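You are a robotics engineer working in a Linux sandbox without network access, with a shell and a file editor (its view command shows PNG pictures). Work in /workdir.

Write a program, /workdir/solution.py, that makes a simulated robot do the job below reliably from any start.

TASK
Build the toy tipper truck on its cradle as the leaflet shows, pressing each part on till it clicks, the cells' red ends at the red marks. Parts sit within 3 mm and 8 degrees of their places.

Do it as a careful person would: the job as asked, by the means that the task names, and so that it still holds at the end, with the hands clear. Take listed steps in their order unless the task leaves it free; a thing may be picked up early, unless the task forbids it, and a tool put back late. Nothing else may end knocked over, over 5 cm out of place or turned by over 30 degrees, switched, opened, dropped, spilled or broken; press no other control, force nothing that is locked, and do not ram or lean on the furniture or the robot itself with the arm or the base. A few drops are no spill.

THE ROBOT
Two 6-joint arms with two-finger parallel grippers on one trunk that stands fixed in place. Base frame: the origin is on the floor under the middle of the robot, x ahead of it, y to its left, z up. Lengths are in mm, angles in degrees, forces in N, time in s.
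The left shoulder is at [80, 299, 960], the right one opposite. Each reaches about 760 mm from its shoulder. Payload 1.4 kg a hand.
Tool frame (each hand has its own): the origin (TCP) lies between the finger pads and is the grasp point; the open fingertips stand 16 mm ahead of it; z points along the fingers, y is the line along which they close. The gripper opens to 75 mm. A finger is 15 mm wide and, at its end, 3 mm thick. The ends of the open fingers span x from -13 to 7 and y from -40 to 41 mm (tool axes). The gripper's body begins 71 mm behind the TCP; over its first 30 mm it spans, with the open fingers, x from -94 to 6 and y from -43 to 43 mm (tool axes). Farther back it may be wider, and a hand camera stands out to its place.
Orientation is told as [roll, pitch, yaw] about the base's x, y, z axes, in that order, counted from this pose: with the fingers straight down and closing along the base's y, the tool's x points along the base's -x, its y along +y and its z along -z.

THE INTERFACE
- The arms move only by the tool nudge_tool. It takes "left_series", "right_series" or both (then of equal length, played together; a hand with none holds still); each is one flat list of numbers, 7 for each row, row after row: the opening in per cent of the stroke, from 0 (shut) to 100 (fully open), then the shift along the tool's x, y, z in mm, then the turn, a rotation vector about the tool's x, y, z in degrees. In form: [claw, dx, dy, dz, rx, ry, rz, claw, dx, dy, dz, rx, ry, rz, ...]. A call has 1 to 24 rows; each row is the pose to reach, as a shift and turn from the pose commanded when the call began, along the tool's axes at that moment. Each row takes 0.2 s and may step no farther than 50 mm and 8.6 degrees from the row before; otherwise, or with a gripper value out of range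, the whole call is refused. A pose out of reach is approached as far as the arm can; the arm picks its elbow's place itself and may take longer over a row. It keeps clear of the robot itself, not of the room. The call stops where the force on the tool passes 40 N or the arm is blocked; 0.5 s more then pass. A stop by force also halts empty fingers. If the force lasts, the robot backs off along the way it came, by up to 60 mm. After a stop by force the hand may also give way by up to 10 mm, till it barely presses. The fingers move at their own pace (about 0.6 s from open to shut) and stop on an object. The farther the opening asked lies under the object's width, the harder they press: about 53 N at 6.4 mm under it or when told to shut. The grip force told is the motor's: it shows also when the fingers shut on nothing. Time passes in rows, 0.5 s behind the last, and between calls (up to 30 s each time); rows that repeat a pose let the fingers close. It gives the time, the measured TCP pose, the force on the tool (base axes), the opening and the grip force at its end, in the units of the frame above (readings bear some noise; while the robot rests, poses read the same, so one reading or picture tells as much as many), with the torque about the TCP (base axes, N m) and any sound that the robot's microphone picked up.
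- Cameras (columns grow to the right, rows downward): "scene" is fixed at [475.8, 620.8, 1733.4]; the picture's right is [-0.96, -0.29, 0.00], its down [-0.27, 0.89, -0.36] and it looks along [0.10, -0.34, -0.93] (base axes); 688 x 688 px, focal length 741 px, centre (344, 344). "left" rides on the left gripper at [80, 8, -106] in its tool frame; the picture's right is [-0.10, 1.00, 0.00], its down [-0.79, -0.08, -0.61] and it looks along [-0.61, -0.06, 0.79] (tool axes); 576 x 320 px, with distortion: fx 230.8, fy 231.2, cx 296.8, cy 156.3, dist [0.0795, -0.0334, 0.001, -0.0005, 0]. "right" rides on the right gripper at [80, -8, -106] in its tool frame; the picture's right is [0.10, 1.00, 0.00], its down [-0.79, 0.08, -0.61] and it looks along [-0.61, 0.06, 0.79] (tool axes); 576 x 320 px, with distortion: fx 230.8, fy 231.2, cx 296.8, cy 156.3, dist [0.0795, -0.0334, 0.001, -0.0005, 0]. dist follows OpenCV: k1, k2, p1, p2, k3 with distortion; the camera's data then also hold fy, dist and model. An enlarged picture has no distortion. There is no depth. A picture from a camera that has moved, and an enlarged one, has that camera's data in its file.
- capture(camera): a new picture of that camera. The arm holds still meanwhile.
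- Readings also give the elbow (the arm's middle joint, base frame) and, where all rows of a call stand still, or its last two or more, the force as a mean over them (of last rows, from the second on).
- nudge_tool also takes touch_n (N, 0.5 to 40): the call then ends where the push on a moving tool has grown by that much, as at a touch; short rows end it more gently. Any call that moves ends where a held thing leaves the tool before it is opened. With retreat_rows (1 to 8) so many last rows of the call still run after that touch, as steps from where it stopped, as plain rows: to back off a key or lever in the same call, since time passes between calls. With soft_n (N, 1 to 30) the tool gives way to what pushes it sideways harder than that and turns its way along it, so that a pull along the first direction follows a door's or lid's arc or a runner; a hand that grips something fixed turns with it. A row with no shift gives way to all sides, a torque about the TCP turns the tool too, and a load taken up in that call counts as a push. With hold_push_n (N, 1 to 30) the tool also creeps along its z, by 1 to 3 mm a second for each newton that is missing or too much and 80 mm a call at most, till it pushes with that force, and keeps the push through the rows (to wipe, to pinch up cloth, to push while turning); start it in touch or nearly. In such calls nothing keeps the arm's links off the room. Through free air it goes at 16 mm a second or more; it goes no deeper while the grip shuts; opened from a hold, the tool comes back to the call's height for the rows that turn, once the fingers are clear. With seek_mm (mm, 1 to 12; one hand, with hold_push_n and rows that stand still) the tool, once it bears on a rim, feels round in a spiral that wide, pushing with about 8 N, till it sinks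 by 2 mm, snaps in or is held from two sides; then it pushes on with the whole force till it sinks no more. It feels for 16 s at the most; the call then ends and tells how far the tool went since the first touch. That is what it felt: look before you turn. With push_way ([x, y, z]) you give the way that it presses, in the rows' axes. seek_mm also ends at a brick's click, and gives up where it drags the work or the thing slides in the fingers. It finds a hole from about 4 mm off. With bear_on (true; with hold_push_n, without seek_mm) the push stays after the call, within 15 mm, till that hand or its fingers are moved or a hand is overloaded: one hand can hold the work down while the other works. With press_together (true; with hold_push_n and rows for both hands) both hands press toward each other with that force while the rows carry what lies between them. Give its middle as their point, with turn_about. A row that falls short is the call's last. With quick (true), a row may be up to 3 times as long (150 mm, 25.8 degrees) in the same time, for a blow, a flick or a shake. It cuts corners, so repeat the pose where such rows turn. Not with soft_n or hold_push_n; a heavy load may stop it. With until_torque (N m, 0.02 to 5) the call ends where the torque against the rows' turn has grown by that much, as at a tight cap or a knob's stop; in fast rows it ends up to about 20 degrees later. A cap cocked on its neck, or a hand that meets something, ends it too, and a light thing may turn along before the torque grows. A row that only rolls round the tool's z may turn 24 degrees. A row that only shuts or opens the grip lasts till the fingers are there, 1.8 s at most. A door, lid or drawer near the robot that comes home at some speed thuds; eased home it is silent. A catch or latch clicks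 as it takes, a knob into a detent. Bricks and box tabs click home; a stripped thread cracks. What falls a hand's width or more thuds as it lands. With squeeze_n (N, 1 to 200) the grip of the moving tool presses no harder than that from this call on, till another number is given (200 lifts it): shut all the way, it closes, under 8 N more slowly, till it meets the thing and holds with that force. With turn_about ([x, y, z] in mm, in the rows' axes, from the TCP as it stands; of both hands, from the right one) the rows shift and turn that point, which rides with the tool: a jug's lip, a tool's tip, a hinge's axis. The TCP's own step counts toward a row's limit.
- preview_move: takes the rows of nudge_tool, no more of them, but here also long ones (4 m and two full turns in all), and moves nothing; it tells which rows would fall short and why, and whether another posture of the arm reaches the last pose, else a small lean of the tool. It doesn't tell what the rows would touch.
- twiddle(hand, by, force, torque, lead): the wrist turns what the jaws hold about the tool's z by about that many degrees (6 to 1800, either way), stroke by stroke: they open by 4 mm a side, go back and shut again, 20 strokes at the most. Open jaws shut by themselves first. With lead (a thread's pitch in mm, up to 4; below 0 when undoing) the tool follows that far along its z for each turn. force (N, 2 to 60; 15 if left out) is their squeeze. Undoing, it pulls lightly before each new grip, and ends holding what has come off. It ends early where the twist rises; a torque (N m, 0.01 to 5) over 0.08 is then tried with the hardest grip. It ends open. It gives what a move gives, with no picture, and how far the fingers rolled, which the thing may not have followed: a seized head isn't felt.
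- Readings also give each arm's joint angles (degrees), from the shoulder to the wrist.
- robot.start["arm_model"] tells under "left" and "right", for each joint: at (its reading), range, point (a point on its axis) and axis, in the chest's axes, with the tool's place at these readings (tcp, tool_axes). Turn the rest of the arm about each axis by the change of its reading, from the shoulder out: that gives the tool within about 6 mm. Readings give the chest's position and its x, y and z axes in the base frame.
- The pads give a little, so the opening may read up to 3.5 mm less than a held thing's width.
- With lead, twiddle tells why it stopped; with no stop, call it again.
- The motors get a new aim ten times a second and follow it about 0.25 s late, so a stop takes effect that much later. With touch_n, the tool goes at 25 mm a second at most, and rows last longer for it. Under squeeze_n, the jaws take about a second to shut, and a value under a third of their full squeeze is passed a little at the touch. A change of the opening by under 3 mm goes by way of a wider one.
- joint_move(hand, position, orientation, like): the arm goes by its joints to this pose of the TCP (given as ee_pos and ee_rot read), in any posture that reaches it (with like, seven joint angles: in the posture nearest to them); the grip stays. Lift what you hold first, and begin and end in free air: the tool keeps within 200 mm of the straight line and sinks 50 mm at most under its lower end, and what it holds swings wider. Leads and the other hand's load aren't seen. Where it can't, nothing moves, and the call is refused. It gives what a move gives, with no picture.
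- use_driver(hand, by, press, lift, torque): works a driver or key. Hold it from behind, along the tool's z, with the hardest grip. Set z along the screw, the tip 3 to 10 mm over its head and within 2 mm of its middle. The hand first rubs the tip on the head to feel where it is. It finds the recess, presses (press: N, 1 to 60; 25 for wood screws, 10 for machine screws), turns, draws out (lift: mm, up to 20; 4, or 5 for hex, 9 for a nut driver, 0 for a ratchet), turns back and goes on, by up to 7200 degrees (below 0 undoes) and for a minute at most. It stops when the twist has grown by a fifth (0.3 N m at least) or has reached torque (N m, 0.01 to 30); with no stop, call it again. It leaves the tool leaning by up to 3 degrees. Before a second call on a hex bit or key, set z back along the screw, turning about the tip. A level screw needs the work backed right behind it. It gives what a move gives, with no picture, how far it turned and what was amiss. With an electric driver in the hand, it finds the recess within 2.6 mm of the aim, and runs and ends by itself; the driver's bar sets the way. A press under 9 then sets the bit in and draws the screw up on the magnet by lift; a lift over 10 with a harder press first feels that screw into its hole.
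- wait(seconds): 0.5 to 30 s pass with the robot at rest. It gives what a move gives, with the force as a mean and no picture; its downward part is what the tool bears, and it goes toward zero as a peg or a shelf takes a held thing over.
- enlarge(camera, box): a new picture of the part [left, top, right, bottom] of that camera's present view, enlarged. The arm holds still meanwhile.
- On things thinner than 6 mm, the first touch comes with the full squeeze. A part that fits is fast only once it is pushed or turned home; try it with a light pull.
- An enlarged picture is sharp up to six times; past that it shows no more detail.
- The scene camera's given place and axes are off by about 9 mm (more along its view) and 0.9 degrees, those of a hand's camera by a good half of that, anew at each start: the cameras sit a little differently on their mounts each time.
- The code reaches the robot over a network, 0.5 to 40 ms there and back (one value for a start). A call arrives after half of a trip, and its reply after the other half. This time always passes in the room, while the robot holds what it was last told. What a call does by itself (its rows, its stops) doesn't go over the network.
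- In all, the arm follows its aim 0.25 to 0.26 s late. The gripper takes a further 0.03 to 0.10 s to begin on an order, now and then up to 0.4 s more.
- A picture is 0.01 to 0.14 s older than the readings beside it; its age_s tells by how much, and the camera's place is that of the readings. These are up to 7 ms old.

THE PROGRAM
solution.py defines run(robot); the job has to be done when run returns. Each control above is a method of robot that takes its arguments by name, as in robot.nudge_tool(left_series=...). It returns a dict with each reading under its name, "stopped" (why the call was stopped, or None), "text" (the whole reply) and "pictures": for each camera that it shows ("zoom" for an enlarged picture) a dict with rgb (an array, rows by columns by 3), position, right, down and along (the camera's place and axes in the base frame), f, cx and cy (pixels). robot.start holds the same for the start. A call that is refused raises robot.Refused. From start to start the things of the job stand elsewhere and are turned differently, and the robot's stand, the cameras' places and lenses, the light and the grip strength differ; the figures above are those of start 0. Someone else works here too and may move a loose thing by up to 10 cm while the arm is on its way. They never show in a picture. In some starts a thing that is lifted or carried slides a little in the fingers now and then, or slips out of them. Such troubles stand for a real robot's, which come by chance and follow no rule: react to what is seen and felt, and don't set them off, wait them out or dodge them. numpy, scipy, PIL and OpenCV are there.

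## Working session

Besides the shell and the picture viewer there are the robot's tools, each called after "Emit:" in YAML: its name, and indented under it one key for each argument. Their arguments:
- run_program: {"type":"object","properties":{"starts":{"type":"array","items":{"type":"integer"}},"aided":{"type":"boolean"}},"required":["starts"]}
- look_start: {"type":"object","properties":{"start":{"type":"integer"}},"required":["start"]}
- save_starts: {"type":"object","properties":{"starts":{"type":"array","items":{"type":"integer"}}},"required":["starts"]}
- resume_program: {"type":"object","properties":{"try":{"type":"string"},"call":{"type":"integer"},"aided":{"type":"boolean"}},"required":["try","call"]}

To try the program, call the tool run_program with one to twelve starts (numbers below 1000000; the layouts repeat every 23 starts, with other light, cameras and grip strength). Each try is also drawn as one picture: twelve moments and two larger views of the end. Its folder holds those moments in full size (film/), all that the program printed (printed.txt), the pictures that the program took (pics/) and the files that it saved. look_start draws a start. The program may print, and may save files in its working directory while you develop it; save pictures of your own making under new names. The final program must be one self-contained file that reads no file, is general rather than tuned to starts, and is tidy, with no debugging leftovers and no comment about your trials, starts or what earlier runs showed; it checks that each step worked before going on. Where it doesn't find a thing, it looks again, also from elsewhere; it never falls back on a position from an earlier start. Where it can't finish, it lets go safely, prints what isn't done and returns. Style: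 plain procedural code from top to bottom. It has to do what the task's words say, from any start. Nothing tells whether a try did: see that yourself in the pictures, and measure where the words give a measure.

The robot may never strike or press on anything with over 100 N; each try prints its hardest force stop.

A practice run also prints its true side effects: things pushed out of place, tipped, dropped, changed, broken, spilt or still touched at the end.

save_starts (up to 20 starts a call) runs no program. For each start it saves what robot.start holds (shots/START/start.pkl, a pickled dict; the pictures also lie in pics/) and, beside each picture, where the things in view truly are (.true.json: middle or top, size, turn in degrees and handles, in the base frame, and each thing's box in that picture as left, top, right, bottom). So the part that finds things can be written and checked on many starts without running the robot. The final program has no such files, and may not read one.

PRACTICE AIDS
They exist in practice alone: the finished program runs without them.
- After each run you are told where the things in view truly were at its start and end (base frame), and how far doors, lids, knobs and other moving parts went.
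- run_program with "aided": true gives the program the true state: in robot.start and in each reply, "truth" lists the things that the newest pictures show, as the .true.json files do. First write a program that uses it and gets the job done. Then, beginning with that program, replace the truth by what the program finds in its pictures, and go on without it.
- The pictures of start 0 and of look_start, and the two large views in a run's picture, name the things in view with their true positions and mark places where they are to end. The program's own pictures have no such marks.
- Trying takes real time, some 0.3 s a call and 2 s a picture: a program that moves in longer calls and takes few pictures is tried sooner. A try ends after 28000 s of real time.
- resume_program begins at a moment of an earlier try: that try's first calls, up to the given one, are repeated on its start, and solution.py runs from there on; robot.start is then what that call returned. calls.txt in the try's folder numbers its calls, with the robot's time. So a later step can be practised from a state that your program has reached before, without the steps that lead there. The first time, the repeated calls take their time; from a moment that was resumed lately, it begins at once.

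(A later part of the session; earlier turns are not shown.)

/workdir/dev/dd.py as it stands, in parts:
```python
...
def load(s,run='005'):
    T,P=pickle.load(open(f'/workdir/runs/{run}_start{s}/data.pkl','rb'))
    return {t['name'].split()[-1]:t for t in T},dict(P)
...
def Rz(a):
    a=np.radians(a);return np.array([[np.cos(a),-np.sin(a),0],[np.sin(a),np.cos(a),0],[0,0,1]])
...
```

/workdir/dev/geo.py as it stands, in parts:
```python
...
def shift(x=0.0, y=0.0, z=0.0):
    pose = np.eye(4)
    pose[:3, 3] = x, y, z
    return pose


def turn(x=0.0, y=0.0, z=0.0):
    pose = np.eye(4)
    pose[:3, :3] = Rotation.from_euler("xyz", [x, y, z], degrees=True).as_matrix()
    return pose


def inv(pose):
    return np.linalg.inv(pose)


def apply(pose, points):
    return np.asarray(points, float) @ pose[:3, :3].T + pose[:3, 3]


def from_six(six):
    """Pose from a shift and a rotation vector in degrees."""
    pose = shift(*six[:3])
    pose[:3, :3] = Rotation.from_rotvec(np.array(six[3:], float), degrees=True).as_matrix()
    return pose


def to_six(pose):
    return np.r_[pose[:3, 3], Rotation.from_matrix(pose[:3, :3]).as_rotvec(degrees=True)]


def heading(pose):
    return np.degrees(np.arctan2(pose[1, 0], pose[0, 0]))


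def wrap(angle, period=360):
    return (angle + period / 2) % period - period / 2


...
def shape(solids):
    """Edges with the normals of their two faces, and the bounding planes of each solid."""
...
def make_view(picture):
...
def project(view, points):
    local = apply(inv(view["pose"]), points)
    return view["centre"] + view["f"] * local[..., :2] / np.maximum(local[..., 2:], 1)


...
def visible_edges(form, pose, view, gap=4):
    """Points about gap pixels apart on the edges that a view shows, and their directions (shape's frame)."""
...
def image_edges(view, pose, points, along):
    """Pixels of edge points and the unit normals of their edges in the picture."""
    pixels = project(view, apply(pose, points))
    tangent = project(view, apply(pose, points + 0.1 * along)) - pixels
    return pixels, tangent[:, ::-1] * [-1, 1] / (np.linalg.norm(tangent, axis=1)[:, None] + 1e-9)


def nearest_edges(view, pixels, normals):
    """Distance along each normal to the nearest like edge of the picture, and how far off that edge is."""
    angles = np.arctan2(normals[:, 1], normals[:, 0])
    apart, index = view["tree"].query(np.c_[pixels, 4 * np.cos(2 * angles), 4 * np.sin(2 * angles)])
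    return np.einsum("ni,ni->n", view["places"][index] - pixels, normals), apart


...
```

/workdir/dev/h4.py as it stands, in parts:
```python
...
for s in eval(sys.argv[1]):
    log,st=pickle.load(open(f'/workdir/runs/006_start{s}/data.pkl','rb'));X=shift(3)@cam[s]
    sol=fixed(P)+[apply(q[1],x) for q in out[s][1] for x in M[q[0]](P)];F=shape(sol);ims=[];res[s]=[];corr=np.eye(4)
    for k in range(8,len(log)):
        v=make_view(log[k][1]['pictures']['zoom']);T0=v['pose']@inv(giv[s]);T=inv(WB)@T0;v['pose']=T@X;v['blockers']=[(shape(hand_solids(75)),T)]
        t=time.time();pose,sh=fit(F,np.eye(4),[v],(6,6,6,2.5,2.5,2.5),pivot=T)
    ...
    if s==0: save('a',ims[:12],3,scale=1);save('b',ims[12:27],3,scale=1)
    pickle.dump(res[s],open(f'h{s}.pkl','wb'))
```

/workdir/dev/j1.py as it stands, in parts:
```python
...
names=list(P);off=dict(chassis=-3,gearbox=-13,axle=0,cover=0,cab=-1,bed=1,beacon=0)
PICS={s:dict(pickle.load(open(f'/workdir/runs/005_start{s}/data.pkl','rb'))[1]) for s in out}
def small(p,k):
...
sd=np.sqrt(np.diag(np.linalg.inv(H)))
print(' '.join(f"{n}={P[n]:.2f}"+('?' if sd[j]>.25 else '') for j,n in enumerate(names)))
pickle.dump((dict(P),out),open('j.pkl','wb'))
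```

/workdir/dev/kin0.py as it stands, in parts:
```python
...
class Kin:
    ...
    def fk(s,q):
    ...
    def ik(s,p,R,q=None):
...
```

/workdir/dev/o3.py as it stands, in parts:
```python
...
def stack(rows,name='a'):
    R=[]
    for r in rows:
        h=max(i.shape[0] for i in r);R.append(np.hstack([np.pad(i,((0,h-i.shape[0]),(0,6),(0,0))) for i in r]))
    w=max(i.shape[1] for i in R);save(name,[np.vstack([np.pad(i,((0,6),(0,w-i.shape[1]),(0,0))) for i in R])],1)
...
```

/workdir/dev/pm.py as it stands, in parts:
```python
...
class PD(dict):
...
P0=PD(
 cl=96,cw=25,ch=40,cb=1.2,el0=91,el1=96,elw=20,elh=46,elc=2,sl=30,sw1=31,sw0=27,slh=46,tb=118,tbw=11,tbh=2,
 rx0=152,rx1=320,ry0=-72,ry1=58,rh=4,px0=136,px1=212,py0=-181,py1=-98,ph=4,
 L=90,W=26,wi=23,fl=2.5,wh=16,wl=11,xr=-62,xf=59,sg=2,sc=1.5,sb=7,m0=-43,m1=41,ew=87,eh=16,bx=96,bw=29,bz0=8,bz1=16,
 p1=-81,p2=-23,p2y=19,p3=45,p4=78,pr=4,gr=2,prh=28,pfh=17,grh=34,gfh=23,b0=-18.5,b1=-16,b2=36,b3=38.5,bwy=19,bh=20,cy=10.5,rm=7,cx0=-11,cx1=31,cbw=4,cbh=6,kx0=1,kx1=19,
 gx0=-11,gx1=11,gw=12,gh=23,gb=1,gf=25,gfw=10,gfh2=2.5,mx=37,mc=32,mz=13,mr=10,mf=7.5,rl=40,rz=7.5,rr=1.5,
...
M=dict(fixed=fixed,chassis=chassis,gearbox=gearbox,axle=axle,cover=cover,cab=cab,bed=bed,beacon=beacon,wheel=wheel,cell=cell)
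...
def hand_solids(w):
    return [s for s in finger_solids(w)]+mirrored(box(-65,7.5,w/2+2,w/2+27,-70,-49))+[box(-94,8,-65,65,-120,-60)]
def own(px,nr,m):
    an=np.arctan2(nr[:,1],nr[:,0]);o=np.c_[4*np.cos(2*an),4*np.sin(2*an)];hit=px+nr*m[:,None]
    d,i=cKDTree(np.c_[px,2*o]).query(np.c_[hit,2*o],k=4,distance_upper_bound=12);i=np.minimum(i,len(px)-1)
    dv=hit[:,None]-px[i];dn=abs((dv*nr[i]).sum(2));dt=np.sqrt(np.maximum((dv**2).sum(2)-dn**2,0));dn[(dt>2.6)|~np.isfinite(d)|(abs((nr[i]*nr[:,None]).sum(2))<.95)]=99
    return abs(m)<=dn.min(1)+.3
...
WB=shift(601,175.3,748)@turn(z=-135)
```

View /workdir/v/b.png

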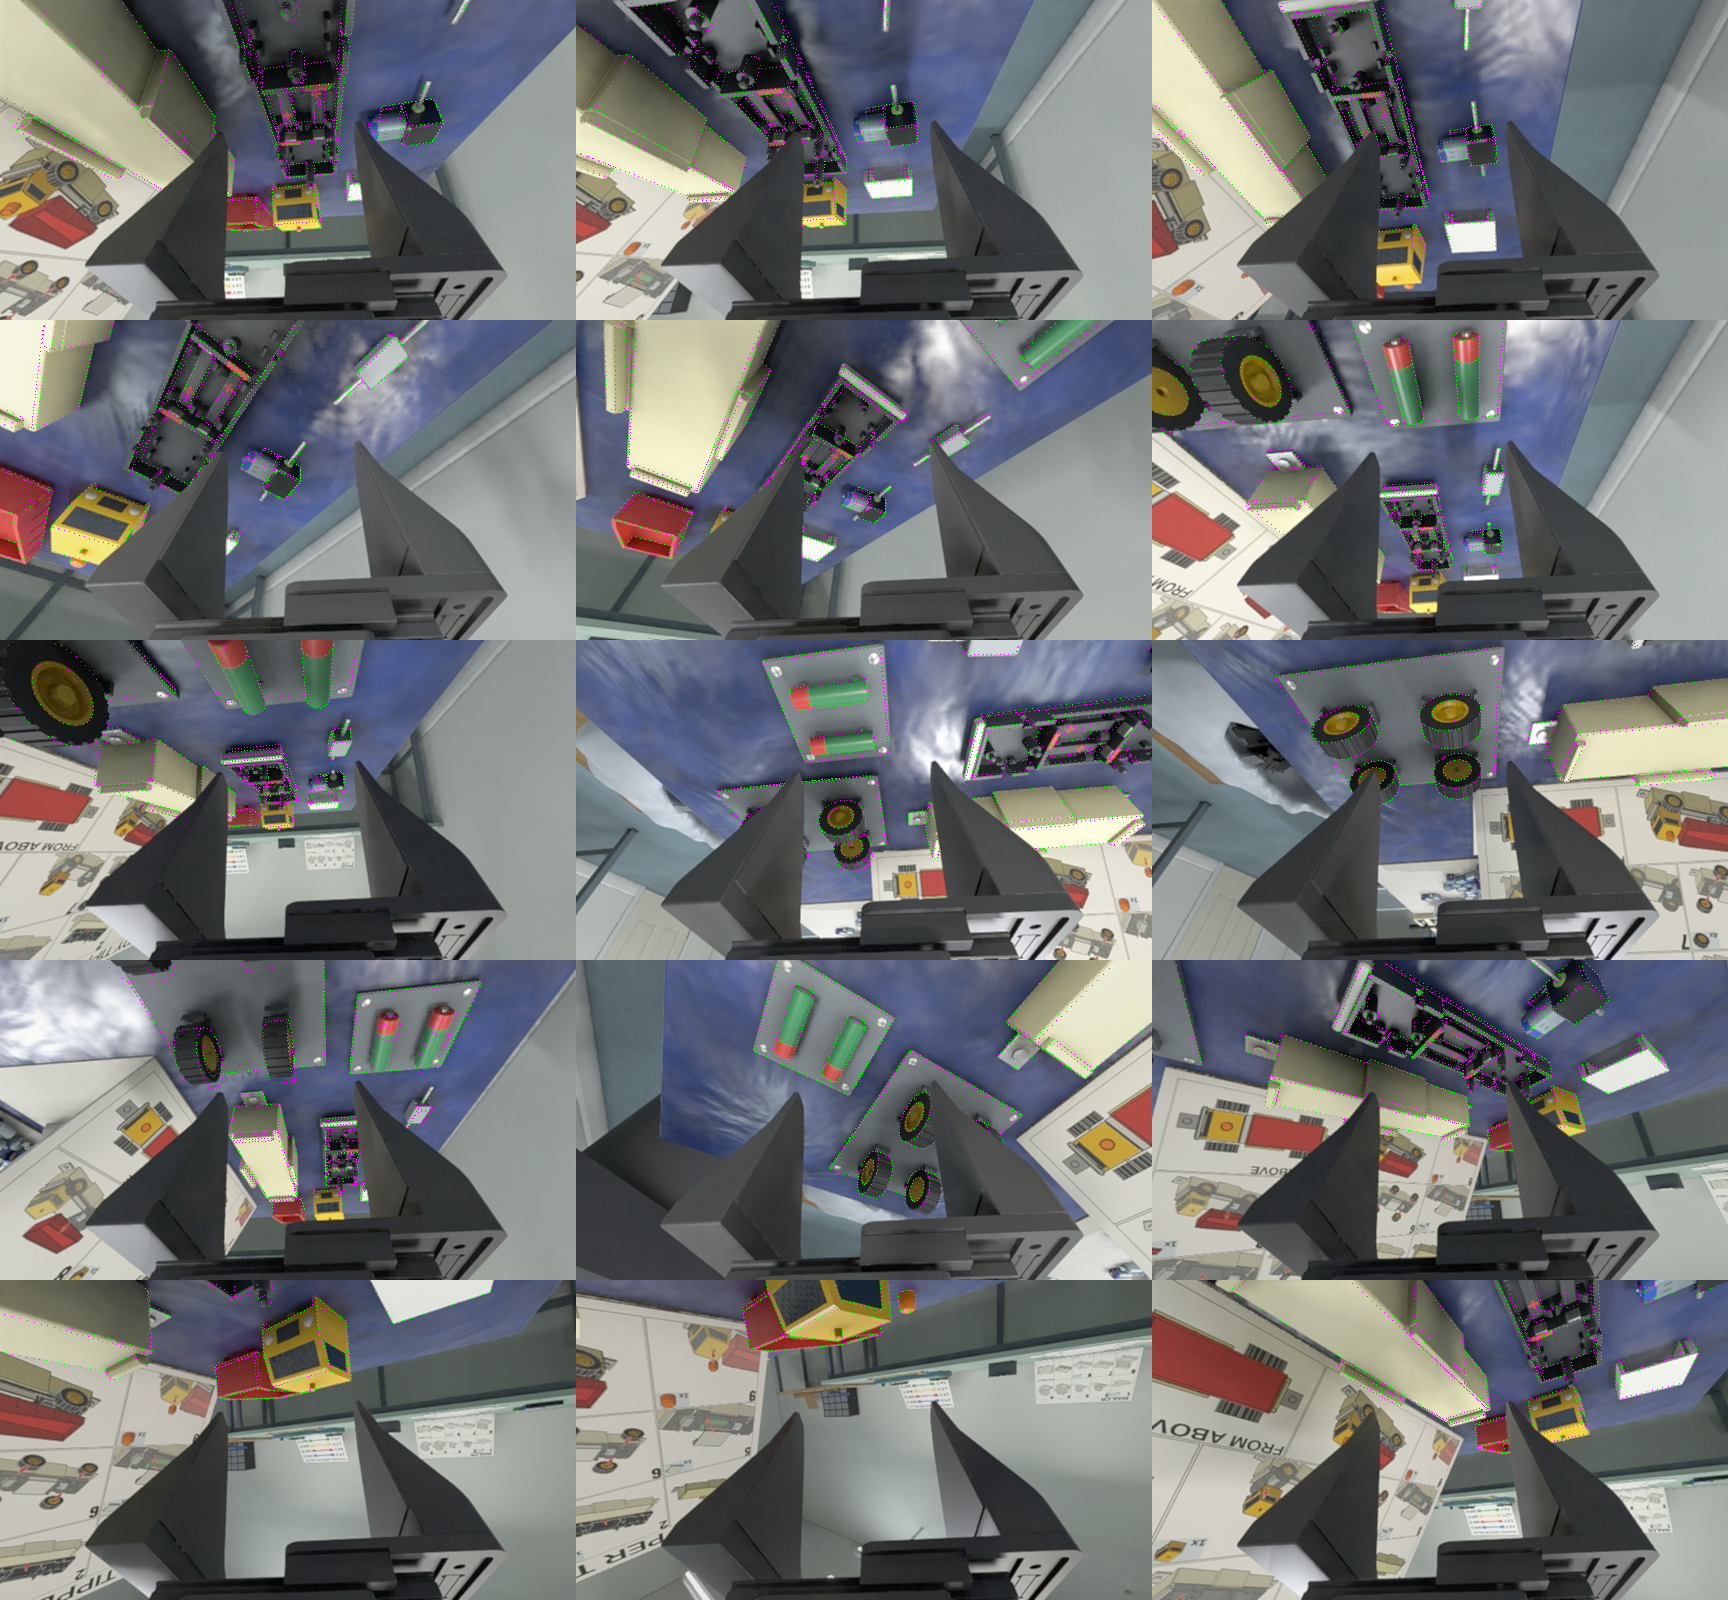

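```bash
cd /workdir/dev && cp j.pkl j_old.pkl && cat > j3.py <<'E'
from dd import *
from pm import *
import sys,os
np.set_printoptions(suppress=True,linewidth=200,precision=2)
Pold,out=pickle.load(open('j.pkl','rb'));P=PD(P0);P.update({k:v for k,v in Pold.items() if k in P0})
for a in sys.argv[2:]:
    k,v=a.split('=');P[k]=float(v)
names=list(P);off=dict(chassis=-3,gearbox=-13,axle=0,cover=0,cab=-1,bed=1,beacon=0)
_,hcam,giv=pickle.load(open('f.pkl','rb'))
def small(p,k):
    p=dict(p);p['rgb']=cv2.resize(p['rgb'],None,fx=1/k,fy=1/k,interpolation=cv2.INTER_AREA);p['f']/=k;p['cx']/=k;p['cy']/=k;return p
def lean(v): v['rgb']=np.zeros(v['rgb'].shape[:2]+(0,));return v
cache={};HP={};HV={}
for s in out:
    pics=dict(pickle.load(open(f'/workdir/runs/005_start{s}/data.pkl','rb'))[1])
    for vn,p in pics.items(): cache[s,vn]=lean(make_view(small(p,2 if vn not in('all','leaflet','scene') else 1)))
    if s in hcam:
        log,st=pickle.load(open(f'/workdir/runs/006_start{s}/data.pkl','rb'));HP[s]=[list(x) for x in pickle.load(open(f'h{s}.pkl','rb'))]
        for k,*_ in HP[s]: HV[s,k]=lean(make_view(log[k][1]['pictures']['zoom']))
FIX='cb elc fl gb ab sc rr rl arl vt vt0 vt1 ki ksx hh tbh gfh2'.split()
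WBc=np.array([601,175.3]);HAND=shape(hand_solids(75))
for it,width in enumerate(eval(sys.argv[1])):
    F={n:shape(f(P)) for n,f in M.items()};dC={}
    for n,f in M.items():
        d={}
        for j,nm in enumerate(names):
            Q=PD(P);Q[nm]+=1e-3;x=(np.vstack(f(Q))-F[n]['corners'])/1e-3
            if abs(x).max()>1e-6:d[j]=x
        dC[n]=d
    NP=len(names);N=NP+2+sum(6+4*len(o[1]) for o in out.values())+sum(6*len(h) for h in HP.values());H=np.zeros((N,N));g=np.zeros(N);i0=NP+2;idx={};hidx={};tot={n:[] for n in M}
    def add(v,ci,n,pose,pi,width,gain=1):
        p,a,(e,sh)=visible_edges(F[n],pose,v,4)
        if len(p)<5: return
        px,nr=image_edges(v,pose,p,a);m,ap=nearest_edges(v,px,nr);w=(ap<2+2*width)/(1+(m/width)**2)**2*own(px,nr,m);tot[n].append(w.mean());w=w*gain
        Wp=apply(pose,p);G=np.stack([((project(v,Wp+.01*x)-px)*nr).sum(1)/.01 for x in np.eye(3)],1)
        cols=list(range(ci,ci+6));J=[-G,-np.cross(Wp,G)*np.pi/180];Gl=G@pose[:3,:3]
        if pi: cols+=[pi,pi+1,pi+2,pi+3];J+=[Gl[:,:2],np.cross(p,Gl)[:,2:]*np.pi/180,Gl[:,2:]]
        en=F[n]['ends'][e]
        for j,x in dC[n].items(): cols.append(j);J.append(((x[en[:,0]]*(1-sh[:,None])+x[en[:,1]]*sh[:,None])*Gl).sum(1)[:,None])
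        J=np.hstack(J);H[np.ix_(cols,cols)]+=(J.T*w)@J;g[cols]+=J.T@(w*m)
    for s,(cam,parts) in out.items():
        ci=i0;i0+=6;jobs=[('fixed',np.eye(4),['all','cradle','rack','cells','chassis'],None)]
        for pt in parts:
            n,pose,vs,t=pt;jobs.append((n,pose,vs,i0))
            if n in('chassis','axle','cover','beacon','wheel','cell'):
                c=apply(pose,[-off.get(n,0),0,0]);R=Rz(-135)[:2,:2];e=np.array(t['centre'][:2])-WBc-R@c[:2]
                J=np.zeros((2,N));J[:,NP:NP+2]=np.eye(2);J[:,i0:i0+2]=R@pose[:2,:2];w=30/(1+e@e);H+=w*J.T@J;g+=w*J.T@e
            if n!='beacon':
                H[i0+2,i0+2]+=10;g[i0+2]+=10*wrap(t['yaw']+135-heading(pose))
            if n not in('wheel','cell'):H[i0+3,i0+3]+=1e8
            i0+=4
        idx[s]=ci
        for n,pose,vs,pi in jobs:
            for vn in vs:
                v=cache[s,vn];v['pose']=cam;v['blockers']=[(F[q[0]],q[1]) for q in parts if q[1] is not pose and q[0] in('cab','bed') and n in('bed','cover','beacon','fixed')]
                add(v,ci,n,pose,pi,width)
        for h in HP.get(s,[]):
            k,T,Tt,sh=h;v=HV[s,k];v['pose']=Tt@shift(3)@hcam[s];hidx[s,k]=i0
            for n,pose,vs,pi in jobs:
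                v['blockers']=[(HAND,Tt)]+[(F[q[0]],q[1]) for q in jobs if q[1] is not pose and q[0]!='chassis']
                add(v,i0,n,pose,pi,width,1 if k<34 else .3)
            i0+=6
    H+=np.eye(N)*3
    for nm in FIX: j=names.index(nm);H[j,j]+=1e9
    d=np.linalg.solve(H,g)
    for j,nm in enumerate(names): P[nm]+=d[j]
    WBc+=d[NP:NP+2]
    for s,(cam,parts) in out.items():
        i=idx[s];out[s]=(from_six(d[i:i+6])@cam,parts);i+=6
        for pt in parts: pt[1]=pt[1]@shift(d[i],d[i+1],d[i+3])@turn(z=d[i+2]);i+=4
        for h in HP.get(s,[]): i=hidx[s,h[0]];h[2]=from_six(d[i:i+6])@h[2]
print(WBc,{n:round(float(np.mean(x)),2) for n,x in tot.items()})
sd=np.sqrt(np.diag(np.linalg.inv(H)))
print(' '.join(f"{n}={P[n]:.2f}"+('?' if sd[j]>.25 else '') for j,n in enumerate(names)))
for s in HP: print([(q[0],q[1][:3,3].round(1).tolist()) for q in out[s][1] if q[0] in('wheel','cell')])
pickle.dump((dict(P),out),open('j.pkl','wb'))
for s in HP: pickle.dump(HP[s],open(f'h{s}.pkl','wb'))
E
time python3 j3.py "[3]*4+[2]*5+[1.3]*5+[.8]*4" ch=40 elh=46 slh=46 rh=6 ph=6
```

```text
[601.   176.66] {'fixed': 0.44, 'chassis': 0.34, 'gearbox': 0.49, 'axle': 0.43, 'cover': 0.47, 'cab': 0.56, 'bed': 0.32, 'beacon': 0.71, 'wheel': 0.59, 'cell': 0.68}
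cl=97.35 cw=25.86 ch=39.65 cb=1.50 el0=90.51 el1=97.07 elw=20.26 elh=45.41 elc=2.00 sl=30.07 sw1=33.09 sw0=27.39 slh=45.91 tb=118.82 tbw=11.89 tbh=2.00 rx0=148.56 rx1=311.94 ry0=-76.00 ry1=53.78 rh=3.93 px0=134.15 px1=209.87 py0=-183.33 py1=-100.08 ph=5.02 L=89.79 W=25.55 wi=22.58 fl=3.00 wh=16.84 wl=10.78 xr=-61.89 xf=59.99 sg=1.94 sc=2.50 sb=7.19 m0=-44.17 m1=41.91 ew=86.97 eh=16.88 bx=96.05 bw=30.40 bz0=13.05 bz1=15.09 p1=-82.31 p2=-23.60 p2y=18.99 p3=46.00 p4=79.80 pr=3.04 gr=1.28 prh=29.64 pfh=18.42 grh=32.87? gfh=22.30? b0=-18.52 b1=-15.40 b2=36.41 b3=39.46 bwy=20.84 bh=20.07 cy=10.60 rm=5.62 cx0=-9.72 cx1=30.99 cbw=3.32 cbh=10.51 kx0=-1.10 kx1=16.95 gx0=-12.76 gx1=10.21 gw=12.96 gh=22.47 gb=1.20 gf=24.11 gfw=11.69 gfh2=3.00 mx=34.61 mc=28.57 mz=13.49 mr=8.26 mf=4.71 rl=40.00 rz=6.46 rr=1.50 ax=7.91 aw=14.97 ah=13.23 ab=1.00 arl=40.00 arz=6.18 vl=28.71 vw=26.78 vh=20.08 vs=4.08 vi=23.26 vt=21.34 vt0=19.50 vt1=21.50 k0=-24.03 k1=23.01 kw=26.07 kz=5.96 kh=49.94 kx=15.52 km=24.79? ki=23.20 kp=-4.99 kpr=2.30 kph=53.76? w0=-17.00 w1=17.02 w2=11.77 wz0=29.12 wz1=44.90 ksx=-17.00 dl=60.99 dw=29.08 di=25.96 dz=6.49 df=8.67 dh0=25.25 dh1=41.27 dk=41.67? dr=-60.91 dfi=58.02 dri=-58.15 nr=7.99 nr2=6.55 nh=15.53 nm=10.69? wr=21.76 ww=7.83 hr=13.01 hh=2.80 er=6.91 el=24.35 eb=12.65
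[('wheel', [188.1, -41.1, 26.5]), ('wheel', [267.7, -41.6, 27.4]), ('wheel', [188.1, 19.4, 26.2]), ('wheel', [267.8, 19.1, 26.5]), ('cell', [171.7, -161.0, 11.5]), ('cell', [171.5, -122.7, 11.5])]
[('wheel', [188.1, -41.2, 26.5]), ('wheel', [267.7, -41.6, 27.1]), ('wheel', [188.0, 19.3, 26.3]), ('wheel', [267.8, 19.0, 26.6]), ('cell', [178.5, -160.7, 11.3]), ('cell', [171.4, -122.7, 11.6])]
[('wheel', [188.1, -41.1, 26.6]), ('wheel', [267.9, -41.5, 27.2]), ('wheel', [188.0, 19.4, 26.4]), ('wheel', [267.9, 19.0, 26.7]), ('cell', [171.6, -161.0, 11.4]), ('cell', [171.4, -122.7, 11.6])]
[('wheel', [188.1, -41.3, 26.5]), ('wheel', [267.8, -41.7, 26.9]), ('wheel', [188.1, 19.4, 26.2]), ('wheel', [267.9, 19.0, 26.3]), ('cell', [171.8, -161.2, 11.6]), ('cell', [171.5, -122.9, 11.8])]
real	4m5.459s
user	7m34.587s
sys	0m2.410s
```

```bash
cd /workdir/dev && cat > h5.py <<'E'
from dd import *
from pm import *
from kin0 import Kin
from scipy.optimize import least_squares
np.set_printoptions(suppress=True,precision=2,linewidth=200)
for s in (0,1,2,10):
    log,st=pickle.load(open(f'/workdir/runs/006_start{s}/data.pkl','rb'));K=Kin(st,'left');H=pickle.load(open(f'h{s}.pkl','rb'))
    rows=[]
    for k,T,Tt,sh in H:
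        q=np.array(log[k][2]['left_joint angles'])[[0,1,3,4,5,6]];p,R,J=K.fk(q)
        qp=np.array(log[k-1][2]['left_joint angles'])[[0,1,3,4,5,6]]
        qc,_=K.ik(log[k][3],log[k][4],q)
        A=WB@T;B=WB@Tt;e=np.r_[(B-A)[:3,3],to_six(B@inv(A))[3:]];J=J.copy();J[:3]*=np.pi/180
        dq=np.linalg.solve(J,e);rows.append((k,q,J,e,q-qc,A))
        if s==0: print(k,log[k][0],q.round(0),'dq',dq,'lag',q-qc)
    def res(x,back):
        o=[]
        for k,q,J,e,lag,A in rows:
            sg=np.tanh((lag-[0,.3,0,0,0,0])/[.08,.3,.2,.1,.1,.1])
            m=J@(x[:6]+back*x[16:22]*sg)+np.r_[x[6:9]+np.cross([0,0,np.radians(x[9])],A[:3,3]-WB[:3,3]),0,0,x[9]]+np.r_[A[:3,:3]@x[10:13],A[:3,:3]@x[13:16]]
            o.append((e-m)*[1,1,1,3,3,3])
        return np.r_[np.ravel(o),x[:6]*.3,x[6:9]*.1,x[9]*3,x[10:13]*.3,x[13:16],x[16:]*.3]
    for back in (0,1):
        r=least_squares(res,np.zeros(22),args=(back,),loss='soft_l1');o=r.fun[:6*len(rows)].reshape(-1,6)/[1,1,1,3,3,3]
        print(s,'off',r.x[:6],'W',r.x[6:10],'he',r.x[10:16],'bl',r.x[16:],'rms',np.median(abs(o),0)*1.48)
E
python3 h5.py
```

```text
8 p [ 11.  47.  67.  39.  74. -29.] dq [-0.13 -1.27  1.96 -1.52 -0.19 -0.95] lag [-0.27 -1.16  1.33 -1.24 -0.21  0.35]
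9 p [  5.  53.  64.  33.  67. -34.] dq [-0.24 -1.54  2.56 -1.75 -0.4  -0.95] lag [-0.01 -0.77  0.41  0.42  0.31  0.34]
10 p [ 16.  49.  68.  43.  79. -27.] dq [ 0.16 -1.05  1.99 -1.8  -0.22 -0.94] lag [-0.07  0.71  0.5  -0.79 -0.26 -0.45]
11 p [  9.  52.  59.  55.  81. -35.] dq [ 0.1  -1.35  2.19 -1.84 -0.28 -0.76] lag [ 0.14 -0.71  0.57 -0.48 -0.18  0.4 ]
12 p [  7.  52.  68.  57.  87. -38.] dq [ 0.13 -0.91  1.71 -1.66 -0.43 -0.7 ] lag [ 0.1   1.01 -0.04 -0.25 -0.09  0.4 ]
13 p [13. 48. 66. 53. 88. -7.] dq [-0.09 -1.27  2.28 -2.   -0.41 -0.94] lag [-0.03  0.89  0.49  0.23 -0.35 -0.45]
14 p [14. 47. 68. 41. 96. 12.] dq [-0.08 -1.18  2.09 -1.8  -0.35 -0.96] lag [-0.11  0.67 -0.34  0.33 -0.03 -0.25]
15 p [11. 47. 74. 24. 96.  9.] dq [ 0.03 -1.53  2.39 -1.77 -0.65 -1.08] lag [ 0.24 -0.38 -0.34  0.18 -0.02  0.28]
16 p [ 18.  61.  46.  55. 120.  58.] dq [-0.07 -1.15  2.2  -1.73 -0.33 -0.84] lag [-0.27 -0.93  0.67 -0.16 -0.38 -0.54]
17 p [ 16.  62.  49.  42. 128.  52.] dq [ 0.26 -1.49  2.83 -2.31 -0.36 -0.97] lag [-0.08 -0.96  0.24 -0.41 -0.13  0.07]
18 p [ 20.  62.  47.  61. 113.  63.] dq [-0.14 -0.92  1.98 -1.68 -0.35 -0.69] lag [-0.06  0.46  0.88 -0.62  0.37 -0.17]
19 p [10. 51. 60. 66. 95. 55.] dq [ 0.01 -1.42  2.48 -2.17 -0.11 -0.56] lag [ 0.01  0.85 -0.05 -0.62  0.51  0.21]
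20 p [ 10.  47.  79.  40. 110.  53.] dq [-0.01 -1.05  1.55 -1.25 -0.5  -0.68] lag [-0.27  1.26 -0.55  0.37 -0.32  0.01]
21 p [  4.  35. 100.  28. 109.  47.] dq [ 0.1  -1.09  1.48 -1.38 -0.6  -0.78] lag [-0.26  0.83 -0.23 -0.5   0.21 -0.06]
22 p [-2. 48. 73. 58. 90. 43.] dq [ 0.02 -1.38  1.96 -1.81 -0.53 -0.79] lag [ 0.03 -1.14  1.05 -0.71  0.3   0.33]
23 p [-4. 42. 83. 56. 90. 86.] dq [ 0.   -1.3   1.83 -1.72 -0.67 -0.9 ] lag [ 0.23  0.94 -0.63  0.5   0.1  -0.07]
24 p [ 10.  42.  80.  60. 100. 100.] dq [ 0.16 -1.3   1.9  -1.83 -0.34 -0.49] lag [-0.34 -0.65 -0.15  0.2  -0.32 -0.61]
25 p [ 19.  29. 106.  41.  99.  64.] dq [ 0.17 -1.13  1.76 -1.81  0.09 -0.34] lag [-0.36  0.37 -0.02  0.11 -0.    0.09]
26 p [ 33.  24. 118.  29. 128.  74.] dq [ 0.13 -0.81  1.46 -1.44 -0.2  -0.45] lag [-0.25  0.09 -0.28  0.3  -0.63 -0.3 ]
27 p [ 22.  27. 106.  38.  86. -22.] dq [ 0.41 -0.98  1.27 -1.28  0.12 -0.54] lag [-0.   -0.59  0.4  -0.26  0.04 -0.02]
28 p [ 32.  36.  86.  44.  86. -13.] dq [ 0.08 -0.58  1.04 -1.05  0.1  -0.81] lag [-0.93 -1.42  2.12 -0.22 -0.32 -0.94]
29 p [ 32.  40.  81.  57. 104.  77.] dq [ 0.17 -0.61  1.44 -1.54  0.2  -0.18] lag [-0.71 -1.38  2.86 -1.12 -0.25 -0.49]
30 p [ 32.  36.  92.  53.  90. -68.] dq [ 0.22 -0.48  1.15 -1.42  0.1  -0.34] lag [-0.51  0.13  1.08 -0.6   0.5  -0.11]
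31 p [  7.  29. 106.  17.  93.   5.] dq [ 0.3  -1.23  1.55 -1.25 -0.36 -0.91] lag [-0.65  0.55  0.39  0.04 -0.47 -1.32]
32 p [ -0.  42.  92.  -2. 105.  12.] dq [ 0.01 -1.38  1.73 -1.07 -1.05 -1.35] lag [-0.47 -1.09  1.99 -0.73 -0.56 -1.02]
33 p [ -7.  44.  95. -21.  93.   1.] dq [-0.12 -1.54  1.89 -0.88 -0.98 -0.98] lag [-0.51 -0.85  0.4   0.1  -0.16 -0.39]
34 b01 [ 15.  44.  77.  32. 108.  31.] dq [ 0.21 -1.    1.57 -1.34 -0.31 -0.93] lag [-0.39 -1.36  1.89 -0.83 -0.17 -0.47]
35 b0-1 [ 15.  44.  77.  32. 108.  31.] dq [-0.01 -1.16  1.87 -1.64 -0.32 -0.93] lag [-0.69 -0.96  1.29 -0.43 -0.17 -0.47]
36 b11 [ 15.  46.  76.  32. 108.  31.] dq [-0.11 -1.13  1.96 -1.7  -0.54 -1.  ] lag [-0.59  0.84  1.09 -0.13 -0.17 -0.47]
37 b1-1 [ 15.  44.  76.  32. 108.  31.] dq [ 0.02 -0.99  1.58 -1.36 -0.31 -0.91] lag [-0.59 -1.16  0.99 -0.33 -0.17 -0.47]
38 b21 [ 15.  44.  77.  32. 108.  31.] dq [ 0.01 -1.13  1.83 -1.52 -0.33 -0.91] lag [-0.49 -1.06  1.49 -0.33 -0.07 -0.47]
39 b2-1 [ 15.  44.  76.  32. 108.  31.] dq [ 0.11 -1.03  1.64 -1.52 -0.38 -0.97] lag [-0.59 -0.96  0.99 -0.73 -0.07 -0.47]
40 b31 [ 15.  44.  76.  32. 108.  31.] dq [ 0.12 -1.    1.59 -1.38 -0.33 -0.92] lag [-0.59 -0.86  1.09 -0.53 -0.07 -0.47]
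41 b3-1 [ 15.  44.  77.  32. 108.  31.] dq [ 0.04 -1.01  1.59 -1.37 -0.32 -0.93] lag [-0.49 -0.86  1.49 -0.93 -0.07 -0.47]
42 b41 [ 15.  44.  77.  32. 108.  31.] dq [ 0.05 -1.11  1.85 -1.61 -0.37 -0.97] lag [-0.59 -0.86  1.49 -0.63  0.13 -0.47]
43 b4-1 [ 15.  44.  77.  32. 107.  30.] dq [ 0.07 -1.12  1.8  -1.52 -0.36 -0.95] lag [-0.59 -0.86  1.39 -0.63 -0.47 -0.57]
44 b51 [ 15.  44.  77.  32. 108.  31.] dq [-0.02 -1.07  1.78 -1.58 -0.38 -0.96] lag [-0.49 -0.86  1.39 -0.53 -0.37 -0.47]
45 b5-1 [ 15.  44.  77.  32. 108.  30.] dq [ 0.09 -1.09  1.73 -1.46 -0.33 -0.95] lag [-0.59 -0.86  1.29 -0.53 -0.37 -0.97]
0 off [-0.09 -0.72  1.28 -1.47 -0.27 -0.88] W [-1.18 -0.72 -1.24  0.02] he [-0.27 -0.22 -1.93  0.13  0.08  0.11] bl [0. 0. 0. 0. 0. 0.] rms [0.34 1.29 0.88 0.14 0.13 0.19]
0 off [-0.04 -0.65  1.18 -1.47 -0.28 -0.84] W [-1.31 -0.63 -1.18  0.02] he [-0.17 -0.1  -2.07  0.1   0.09  0.09] bl [0.07 0.04 0.05 0.03 0.03 0.1 ] rms [0.35 1.12 0.66 0.13 0.14 0.16]
1 off [-0.53 -0.32  0.58  1.99 -0.74 -1.17] W [10.02 -2.98 -3.2   0.02] he [-0.09 -0.23 -1.57  0.   -0.14  0.13] bl [0. 0. 0. 0. 0. 0.] rms [0.42 1.05 0.87 0.13 0.16 0.1 ]
1 off [-0.56 -0.08  0.39  1.95 -0.74 -1.19] W [ 9.3  -2.92 -2.48  0.02] he [-0.1  -0.28 -1.72 -0.   -0.13  0.14] bl [ 0.11  0.04 -0.01 -0.01  0.03  0.07] rms [0.4  1.07 0.6  0.14 0.17 0.12]
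2 off [ 0.52 -0.24  0.43 -0.15  2.02  1.31] W [ 0.86 -2.71 -1.87  0.02] he [ 0.14 -0.25 -2.02  0.1   0.03 -0.11] bl [0. 0. 0. 0. 0. 0.] rms [0.41 0.93 0.48 0.09 0.09 0.13]
2 off [ 0.53 -0.02  0.22 -0.15  2.02  1.31] W [ 0.22 -2.47 -1.51  0.02] he [ 0.07 -0.37 -2.35  0.09  0.02 -0.1 ] bl [ 0.1   0.03  0.03  0.03  0.04 -0.  ] rms [0.33 0.68 0.45 0.09 0.09 0.16]
10 off [-0.13  0.1   0.48 -0.63 -0.81  0.5 ] W [-0.24  0.99  1.18 -0.01] he [-0.07 -0.02 -1.33 -0.06  0.04 -0.02] bl [0. 0. 0. 0. 0. 0.] rms [0.62 1.13 0.92 0.12 0.26 0.14]
10 off [-0.25 -0.07  0.58 -0.58 -0.8   0.43] W [-0.07  0.1  -0.08  0.  ] he [-0.23 -0.11 -1.85  0.01  0.01 -0.01] bl [ 0.08  0.06  0.02  0.06 -0.04  0.04] rms [0.62 0.81 0.89 0.13 0.18 0.12]
```

```bash
cd /workdir/dev && cat > h6.py <<'E'
from dd import *
from pm import *
from kin0 import Kin
np.set_printoptions(suppress=True,precision=2,linewidth=200)
for s in (0,1):
    log,st=pickle.load(open(f'/workdir/runs/006_start{s}/data.pkl','rb'));K=Kin(st,'left');A=[]
    for k in [0,2,4,6]+list(range(8,len(log))):
        r=log[k][2];q=np.array(r['left_joint angles'])[[0,1,3,4,5,6]];p,R,J=K.fk(q);qc,_=K.ik(log[k][3],log[k][4],q)
        J=J.copy();J[:3]/=1000;tau=J.T@np.r_[r['left_wrist_force'],r['left_wrist_torque']]
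        if s==0: print(k,'lag',q-qc,'tau',tau,r['left_wrist_force'],r.get('left_mean force'),r['stopped'])
        A.append(np.r_[q-qc,tau])
    A=np.array(A)[:20]
    print([np.polyfit(np.radians(A[:,j]),A[:,6+j],1) for j in range(6)])
print(K.rng)
E
python3 h6.py; grep -v "^$" ../runs/006_start0/calls.txt | sed -n '50,62p' | cut -c1-250
```

```text
0 lag [ 0.11  0.52 -0.   -0.19  0.41  0.46] tau [-0.01 -0.3  -0.49 -0.33  0.03 -0.01] [1.3, -0.4, 0.4] [1.49, -0.37, 0.1] None
2 lag [ 0.11  0.52 -0.   -0.19  0.21  0.36] tau [ 0.21  0.05 -0.08 -0.11 -0.06 -0.  ] [0.4, -0.5, -0.2] [0.45, -0.05, -0.24] None
4 lag [ 0.11  0.52 -0.   -0.09  0.31  0.36] tau [-0.15  0.31  0.05 -0.09  0.07 -0.02] [0.7, 0.1, -0.7] [0.43, -0.12, -0.33] None
6 lag [ 0.11  0.52 -0.   -0.09  0.01  0.16] tau [-0.13  0.06 -0.11 -0.13  0.08 -0.01] [0.7, 0.0, -0.2] [0.24, -0.24, -0.11] None
8 lag [-0.27 -1.16  1.33 -1.24 -0.21  0.35] tau [-0.24 -0.63 -0.25  0.07 -0.    0.02] [-0.5, 0.6, 1.4] None None
9 lag [-0.01 -0.77  0.41  0.42  0.31  0.34] tau [ 0.13  0.4   0.81  0.63 -0.04  0.08] [-2.7, 0.2, -0.1] None None
10 lag [-0.07  0.71  0.5  -0.79 -0.26 -0.45] tau [-0.2  -0.13 -0.83 -0.77  0.06 -0.09] [3.3, -0.6, -0.6] None None
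11 lag [ 0.14 -0.71  0.57 -0.48 -0.18  0.4 ] tau [-0.11  0.48  0.97  0.8   0.05  0.09] [-3.2, 0.7, -0.2] None None
12 lag [ 0.1   1.01 -0.04 -0.25 -0.09  0.4 ] tau [ 0.26 -0.35 -0.93 -0.78 -0.11 -0.08] [3.1, -0.8, -0.3] None None
13 lag [-0.03  0.89  0.49  0.23 -0.35 -0.45] tau [-0.29  0.97  0.84  0.34  0.07 -0.02] [-1.1, 0.9, -1.8] None None
14 lag [-0.11  0.67 -0.34  0.33 -0.03 -0.25] tau [-0.25 -0.16 -0.6  -0.51  0.08 -0.03] [2.4, 0.0, -0.1] None None
15 lag [ 0.24 -0.38 -0.34  0.18 -0.02  0.28] tau [-0.09 -0.3  -0.33 -0.19  0.02  0.04] [0.6, 0.0, 0.4] None None
16 lag [-0.27 -0.93  0.67 -0.16 -0.38 -0.54] tau [-0.36  0.29  0.77  0.77  0.11 -0.15] [-3.1, 1.4, 0.2] None None
17 lag [-0.08 -0.96  0.24 -0.41 -0.13  0.07] tau [ 0.45 -0.31 -0.7  -0.63 -0.16  0.11] [2.8, -1.2, -0.1] None None
18 lag [-0.06  0.46  0.88 -0.62  0.37 -0.17] tau [ 0.01 -0.2  -0.5  -0.51 -0.01  0.07] [2.0, -0.6, -0.2] None None
19 lag [ 0.01  0.85 -0.05 -0.62  0.51  0.21] tau [-0.38 -0.21 -0.73 -0.69  0.15  0.12] [2.9, 0.1, -0.2] None None
20 lag [-0.27  1.26 -0.55  0.37 -0.32  0.01] tau [ 0.06 -0.6  -0.41 -0.11  0.04  0.03] [0.2, -0.2, 1.2] None None
21 lag [-0.26  0.83 -0.23 -0.5   0.21 -0.06] tau [ 0.17 -0.13 -0.73 -0.52 -0.05  0.09] [2.4, -0.5, -0.5] None None
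22 lag [ 0.03 -1.14  1.05 -0.71  0.3   0.33] tau [-0.43 -0.03  0.32  0.33  0.2  -0.1 ] [-1.5, 1.1, 0.5] None None
23 lag [ 0.23  0.94 -0.63  0.5   0.1  -0.07] tau [-0.07 -0.12 -0.45 -0.35  0.03  0.08] [1.5, 0.1, -0.2] None None
24 lag [-0.34 -0.65 -0.15  0.2  -0.32 -0.61] tau [-0.41  0.32  0.8   0.61  0.15 -0.12] [-2.2, 1.5, 0.0] None None
25 lag [-0.36  0.37 -0.02  0.11 -0.    0.09] tau [-0.17 -0.02 -0.63 -0.52  0.05  0.07] [2.2, -0.3, -0.8] None None
26 lag [-0.25  0.09 -0.28  0.3  -0.63 -0.3 ] tau [-0.05  0.14  0.2   0.11 -0.04 -0.04] [-0.2, 0.3, -0.2] None None
27 lag [-0.   -0.59  0.4  -0.26  0.04 -0.02] tau [ 0.26  0.18  0.78  0.56 -0.08  0.06] [-2.5, 0.2, 0.3] None None
28 lag [-0.93 -1.42  2.12 -0.22 -0.32 -0.94] tau [ 0.02  0.66  0.94  0.51 -0.01  0.  ] [-1.8, 1.1, -1.1] None None
29 lag [-0.71 -1.38  2.86 -1.12 -0.25 -0.49] tau [-0.04  0.31  0.41  0.23  0.02 -0.06] [-0.7, 0.6, -0.5] None None
30 lag [-0.51  0.13  1.08 -0.6   0.5  -0.11] tau [ 0.06  0.02 -0.73 -0.65 -0.   -0.15] [2.5, -1.3, -0.9] None None
31 lag [-0.65  0.55  0.39  0.04 -0.47 -1.32] tau [-0.2   0.18 -0.15 -0.17  0.08 -0.01] [1.1, 0.3, -0.7] None None
32 lag [-0.47 -1.09  1.99 -0.73 -0.56 -1.02] tau [-0.42 -0.01  0.62  0.44  0.2  -0.11] [-2.6, 0.6, 0.7] None None
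33 lag [-0.51 -0.85  0.4   0.1  -0.16 -0.39] tau [ 0.18 -1.05 -0.58 -0.25 -0.04  0.05] [-0.5, -0.4, 2.0] None None
34 lag [-0.39 -1.36  1.89 -0.83 -0.17 -0.47] tau [-0.34  0.11  0.15  0.1   0.1   0.02] [-0.2, 0.6, -0.1] None None
35 lag [-0.69 -0.96  1.29 -0.43 -0.17 -0.47] tau [-0.08  0.24  0.63  0.48  0.05 -0.03] [-2.0, 0.5, 0.0] None None
36 lag [-0.59  0.84  1.09 -0.13 -0.17 -0.47] tau [ 0.06  0.16 -0.15 -0.2  -0.05  0.02] [1.0, -0.3, -0.6] None None
37 lag [-0.59 -1.16  0.99 -0.33 -0.17 -0.47] tau [ 0.02 -0.17 -0.23 -0.15  0.01 -0.01] [0.5, -0.1, 0.2] None None
38 lag [-0.49 -1.06  1.49 -0.33 -0.07 -0.47] tau [-0.09  0.38  0.82  0.58  0.04 -0.07] [-2.4, 0.7, -0.2] None None
39 lag [-0.59 -0.96  0.99 -0.73 -0.07 -0.47] tau [ 0.71 -0.3  -0.81 -0.62 -0.22  0.12] [2.3, -1.9, 0.0] None None
40 lag [-0.59 -0.86  1.09 -0.53 -0.07 -0.47] tau [-0.11  0.24  0.4   0.27  0.04 -0.03] [-1.0, 0.4, -0.2] None None
41 lag [-0.49 -0.86  1.49 -0.93 -0.07 -0.47] tau [-0.4  -0.14 -0.01  0.07  0.13 -0.04] [-0.1, 0.8, 0.4] None None
42 lag [-0.59 -0.86  1.49 -0.63  0.13 -0.47] tau [ 0.13 -0.32 -0.2  -0.06 -0.03 -0.  ] [-0.1, -0.2, 0.6] None None
43 lag [-0.59 -0.86  1.39 -0.63 -0.47 -0.57] tau [-0.01  0.02  0.16  0.14 -0.05  0.03] [-0.6, 0.1, 0.1] None None
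44 lag [-0.49 -0.86  1.39 -0.53 -0.37 -0.47] tau [ 0.35 -0.05 -0.31 -0.27 -0.11  0.05] [1.0, -0.9, -0.2] None None
45 lag [-0.59 -0.86  1.29 -0.53 -0.37 -0.97] tau [-0.16  0.01  0.23  0.21  0.07 -0.04] [-0.9, 0.5, 0.2] None None
[array([ 4.77, -0.07]), array([-2.  , -0.04]), array([26.97, -0.26]), array([ 9.3, -0.1]), array([1.55, 0.03]), array([3.93, 0.  ])]
[array([ 6.7 , -0.07]), array([-15.85,   0.15]), array([33.02, -0.08]), array([-16.3 ,  -0.06]), array([0.12, 0.02]), array([ 3.18, -0.02])]
[[-148.  173.]
 [ -88.  118.]
 [   2.  175.]
 [ -88.   88.]
 [   2.  178.]
 [-118.  118.]]
50 34.2 s enlarge
51 35.7 s nudge_tool
52 35.8 s enlarge
53 39.2 s nudge_tool
54 39.2 s enlarge
55 40.6 s nudge_tool
56 40.6 s enlarge
57 43.7 s nudge_tool
58 43.7 s enlarge
59 48.5 s nudge_tool
60 48.5 s enlarge
61 52.0 s nudge_tool
62 52.1 s enlarge
```

```bash
cd /workdir/dev && cat > e1.py <<'E'
import pickle
JOINTS=[0,1,3,4,5,6]
PLAY=np.array([.25,1.1,.6,.45,.35,.4])
def forward(model,q):
    pose=np.eye(4);points=[];axes=[]
    for k,angle in zip(JOINTS,q):
        point,axis=np.array(model['point'][k],float),np.array(model['axis'][k],float)
        axis/=np.linalg.norm(axis)
        points.append(apply(pose,point));axes.append(pose[:3,:3]@axis)
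        t=np.eye(4);t[:3,:3]=cv2.Rodrigues(axis*np.radians(angle-model['at'][k]))[0];t[:3,3]=point-t[:3,:3]@point
        pose=pose@t
    pose=pose@model['tool']
    return shift(z=960)@pose,np.vstack([np.radians(np.cross(axes,pose[:3,3]-points).T),np.transpose(axes)])
def gap(goal,pose): return np.r_[(goal-pose)[:3,3],to_six(goal@inv(pose))[3:]]
def solve(model,goal,q):
    w=np.array([1,1,1,3,3,3.]);lim=np.array(model['range'])[JOINTS]
    for _ in range(60):
        pose,J=forward(model,q);e=gap(goal,pose)*w
        if np.linalg.norm(e)<.01:break
        J=J*w[:,None];d=np.linalg.solve(J.T@J+.003*np.eye(6),J.T@e);q=np.clip(q+d*min(1,15/abs(d).max()),*lim.T)
    return q
def run(robot):
    np.set_printoptions(suppress=True,precision=2,linewidth=200)
    m=dict(robot.start['arm_model']['left']);m['tool']=shift(*m['tcp']);m['tool'][:3,:3]=Rotation.from_matrix(np.array(m['tool_axes']).T).as_matrix()
    WB=shift(601,175.3,748)@turn(z=-135);log=[]
    def rd(r): return solve(m,shift(*r['left_ee_pos'])@turn(*r['left_ee_rot'])@turn(y=180),np.array(r['left_joint angles'])[JOINTS])
    S=dict(q=rd(robot.start),claw=0);S['c']=S['q'].copy();S['z']=np.zeros(6)
    def send(path,tag,**kw):
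        b=inv(forward(m,S['c'])[0]);rows=[[S['claw'],*to_six(b@forward(m,c)[0])] for c in path]
        r=robot.nudge_tool(left_series=[float(x) for row in rows for x in row],**kw)
        q=rd(r);dq=q-S['q'];dc=path[-1]-S['c'];S['z']=np.clip(S['z']+(dc-dq)/PLAY,-1,1)
        log.append((tag,path[-1],q,{k:v for k,v in r.items() if k!='pictures'}));S['q']=q;S['c']=path[-1];return r
    def P(x,y,z,yaw,t): return shift(*apply(WB,[x,y,z]))@turn(0,-t,yaw)@turn(y=180)
    def go(goal,tag='go'):
        a=forward(m,S['c'])[0];d=to_six(inv(a)@goal);n=int(max(np.linalg.norm(d[:3])/35,np.linalg.norm(d[3:])/7))+1;c=S['c'];path=[]
        for k in range(1,n+1): c=solve(m,a@from_six(d*k/n),c);path.append(c)
        return send(path,tag)
    def fine(goal,tag,n=2):
        qg=solve(m,goal,S['q']);dq=qg-S['q'];s=np.where(abs(dq)>.03,np.sign(dq),S['z']);c0=S['c']+PLAY*(s-S['z'])
        send([c0+dq*k/n for k in range(1,n+1)],tag);print(tag,gap(goal,forward(m,S['q'])[0]),'lag',S['q']-S['c'])
    go(P(40,-60,190,-20,15));go(P(0,0,110,45,35))
    rng=np.random.default_rng(0)
    for k in range(8):
        g=P(*(np.array([0,0,110])+rng.normal(size=3)*[12,12,3,3,1,1,20,20][k]),45,35)
        for i in range(3): fine(g,f'fine{k}')
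    q0=S['c'].copy()
    for j in range(6):
        for d in [2]+[.15]*4+[-PLAY[j]*.4]*9+[PLAY[j]*.4]*9:
            c=S['c'].copy();c[j]+=d;send([c],f'step{j}')
        send([q0],'back')
    for _ in range(3):
        r=robot.wait(seconds=3);log.append(('wait',S['c'],rd(r),{k:v for k,v in r.items() if k!='pictures'}))
    go(P(0,0,75,45,35));q=solve(m,P(0,0,55,45,35),S['c'])
    for z in (60,50,45,40,35,30,25,20,10,0,-10):
        r=go(P(0,0,z,45,35),'press');print(z,apply(inv(WB),r['left_ee_pos']),r['left_wrist_force'],r['left_wrist_torque'],S['q']-S['c'],r['stopped'])
        if r['stopped'] or r['left_wrist_force'][2]>25:break
    print(r['text'])
    go(P(0,0,110,45,35))
    pickle.dump((log,m),open('data.pkl','wb'))
E
cat geo.py e1.py > ../solution.py
```

```text
(no output)
```

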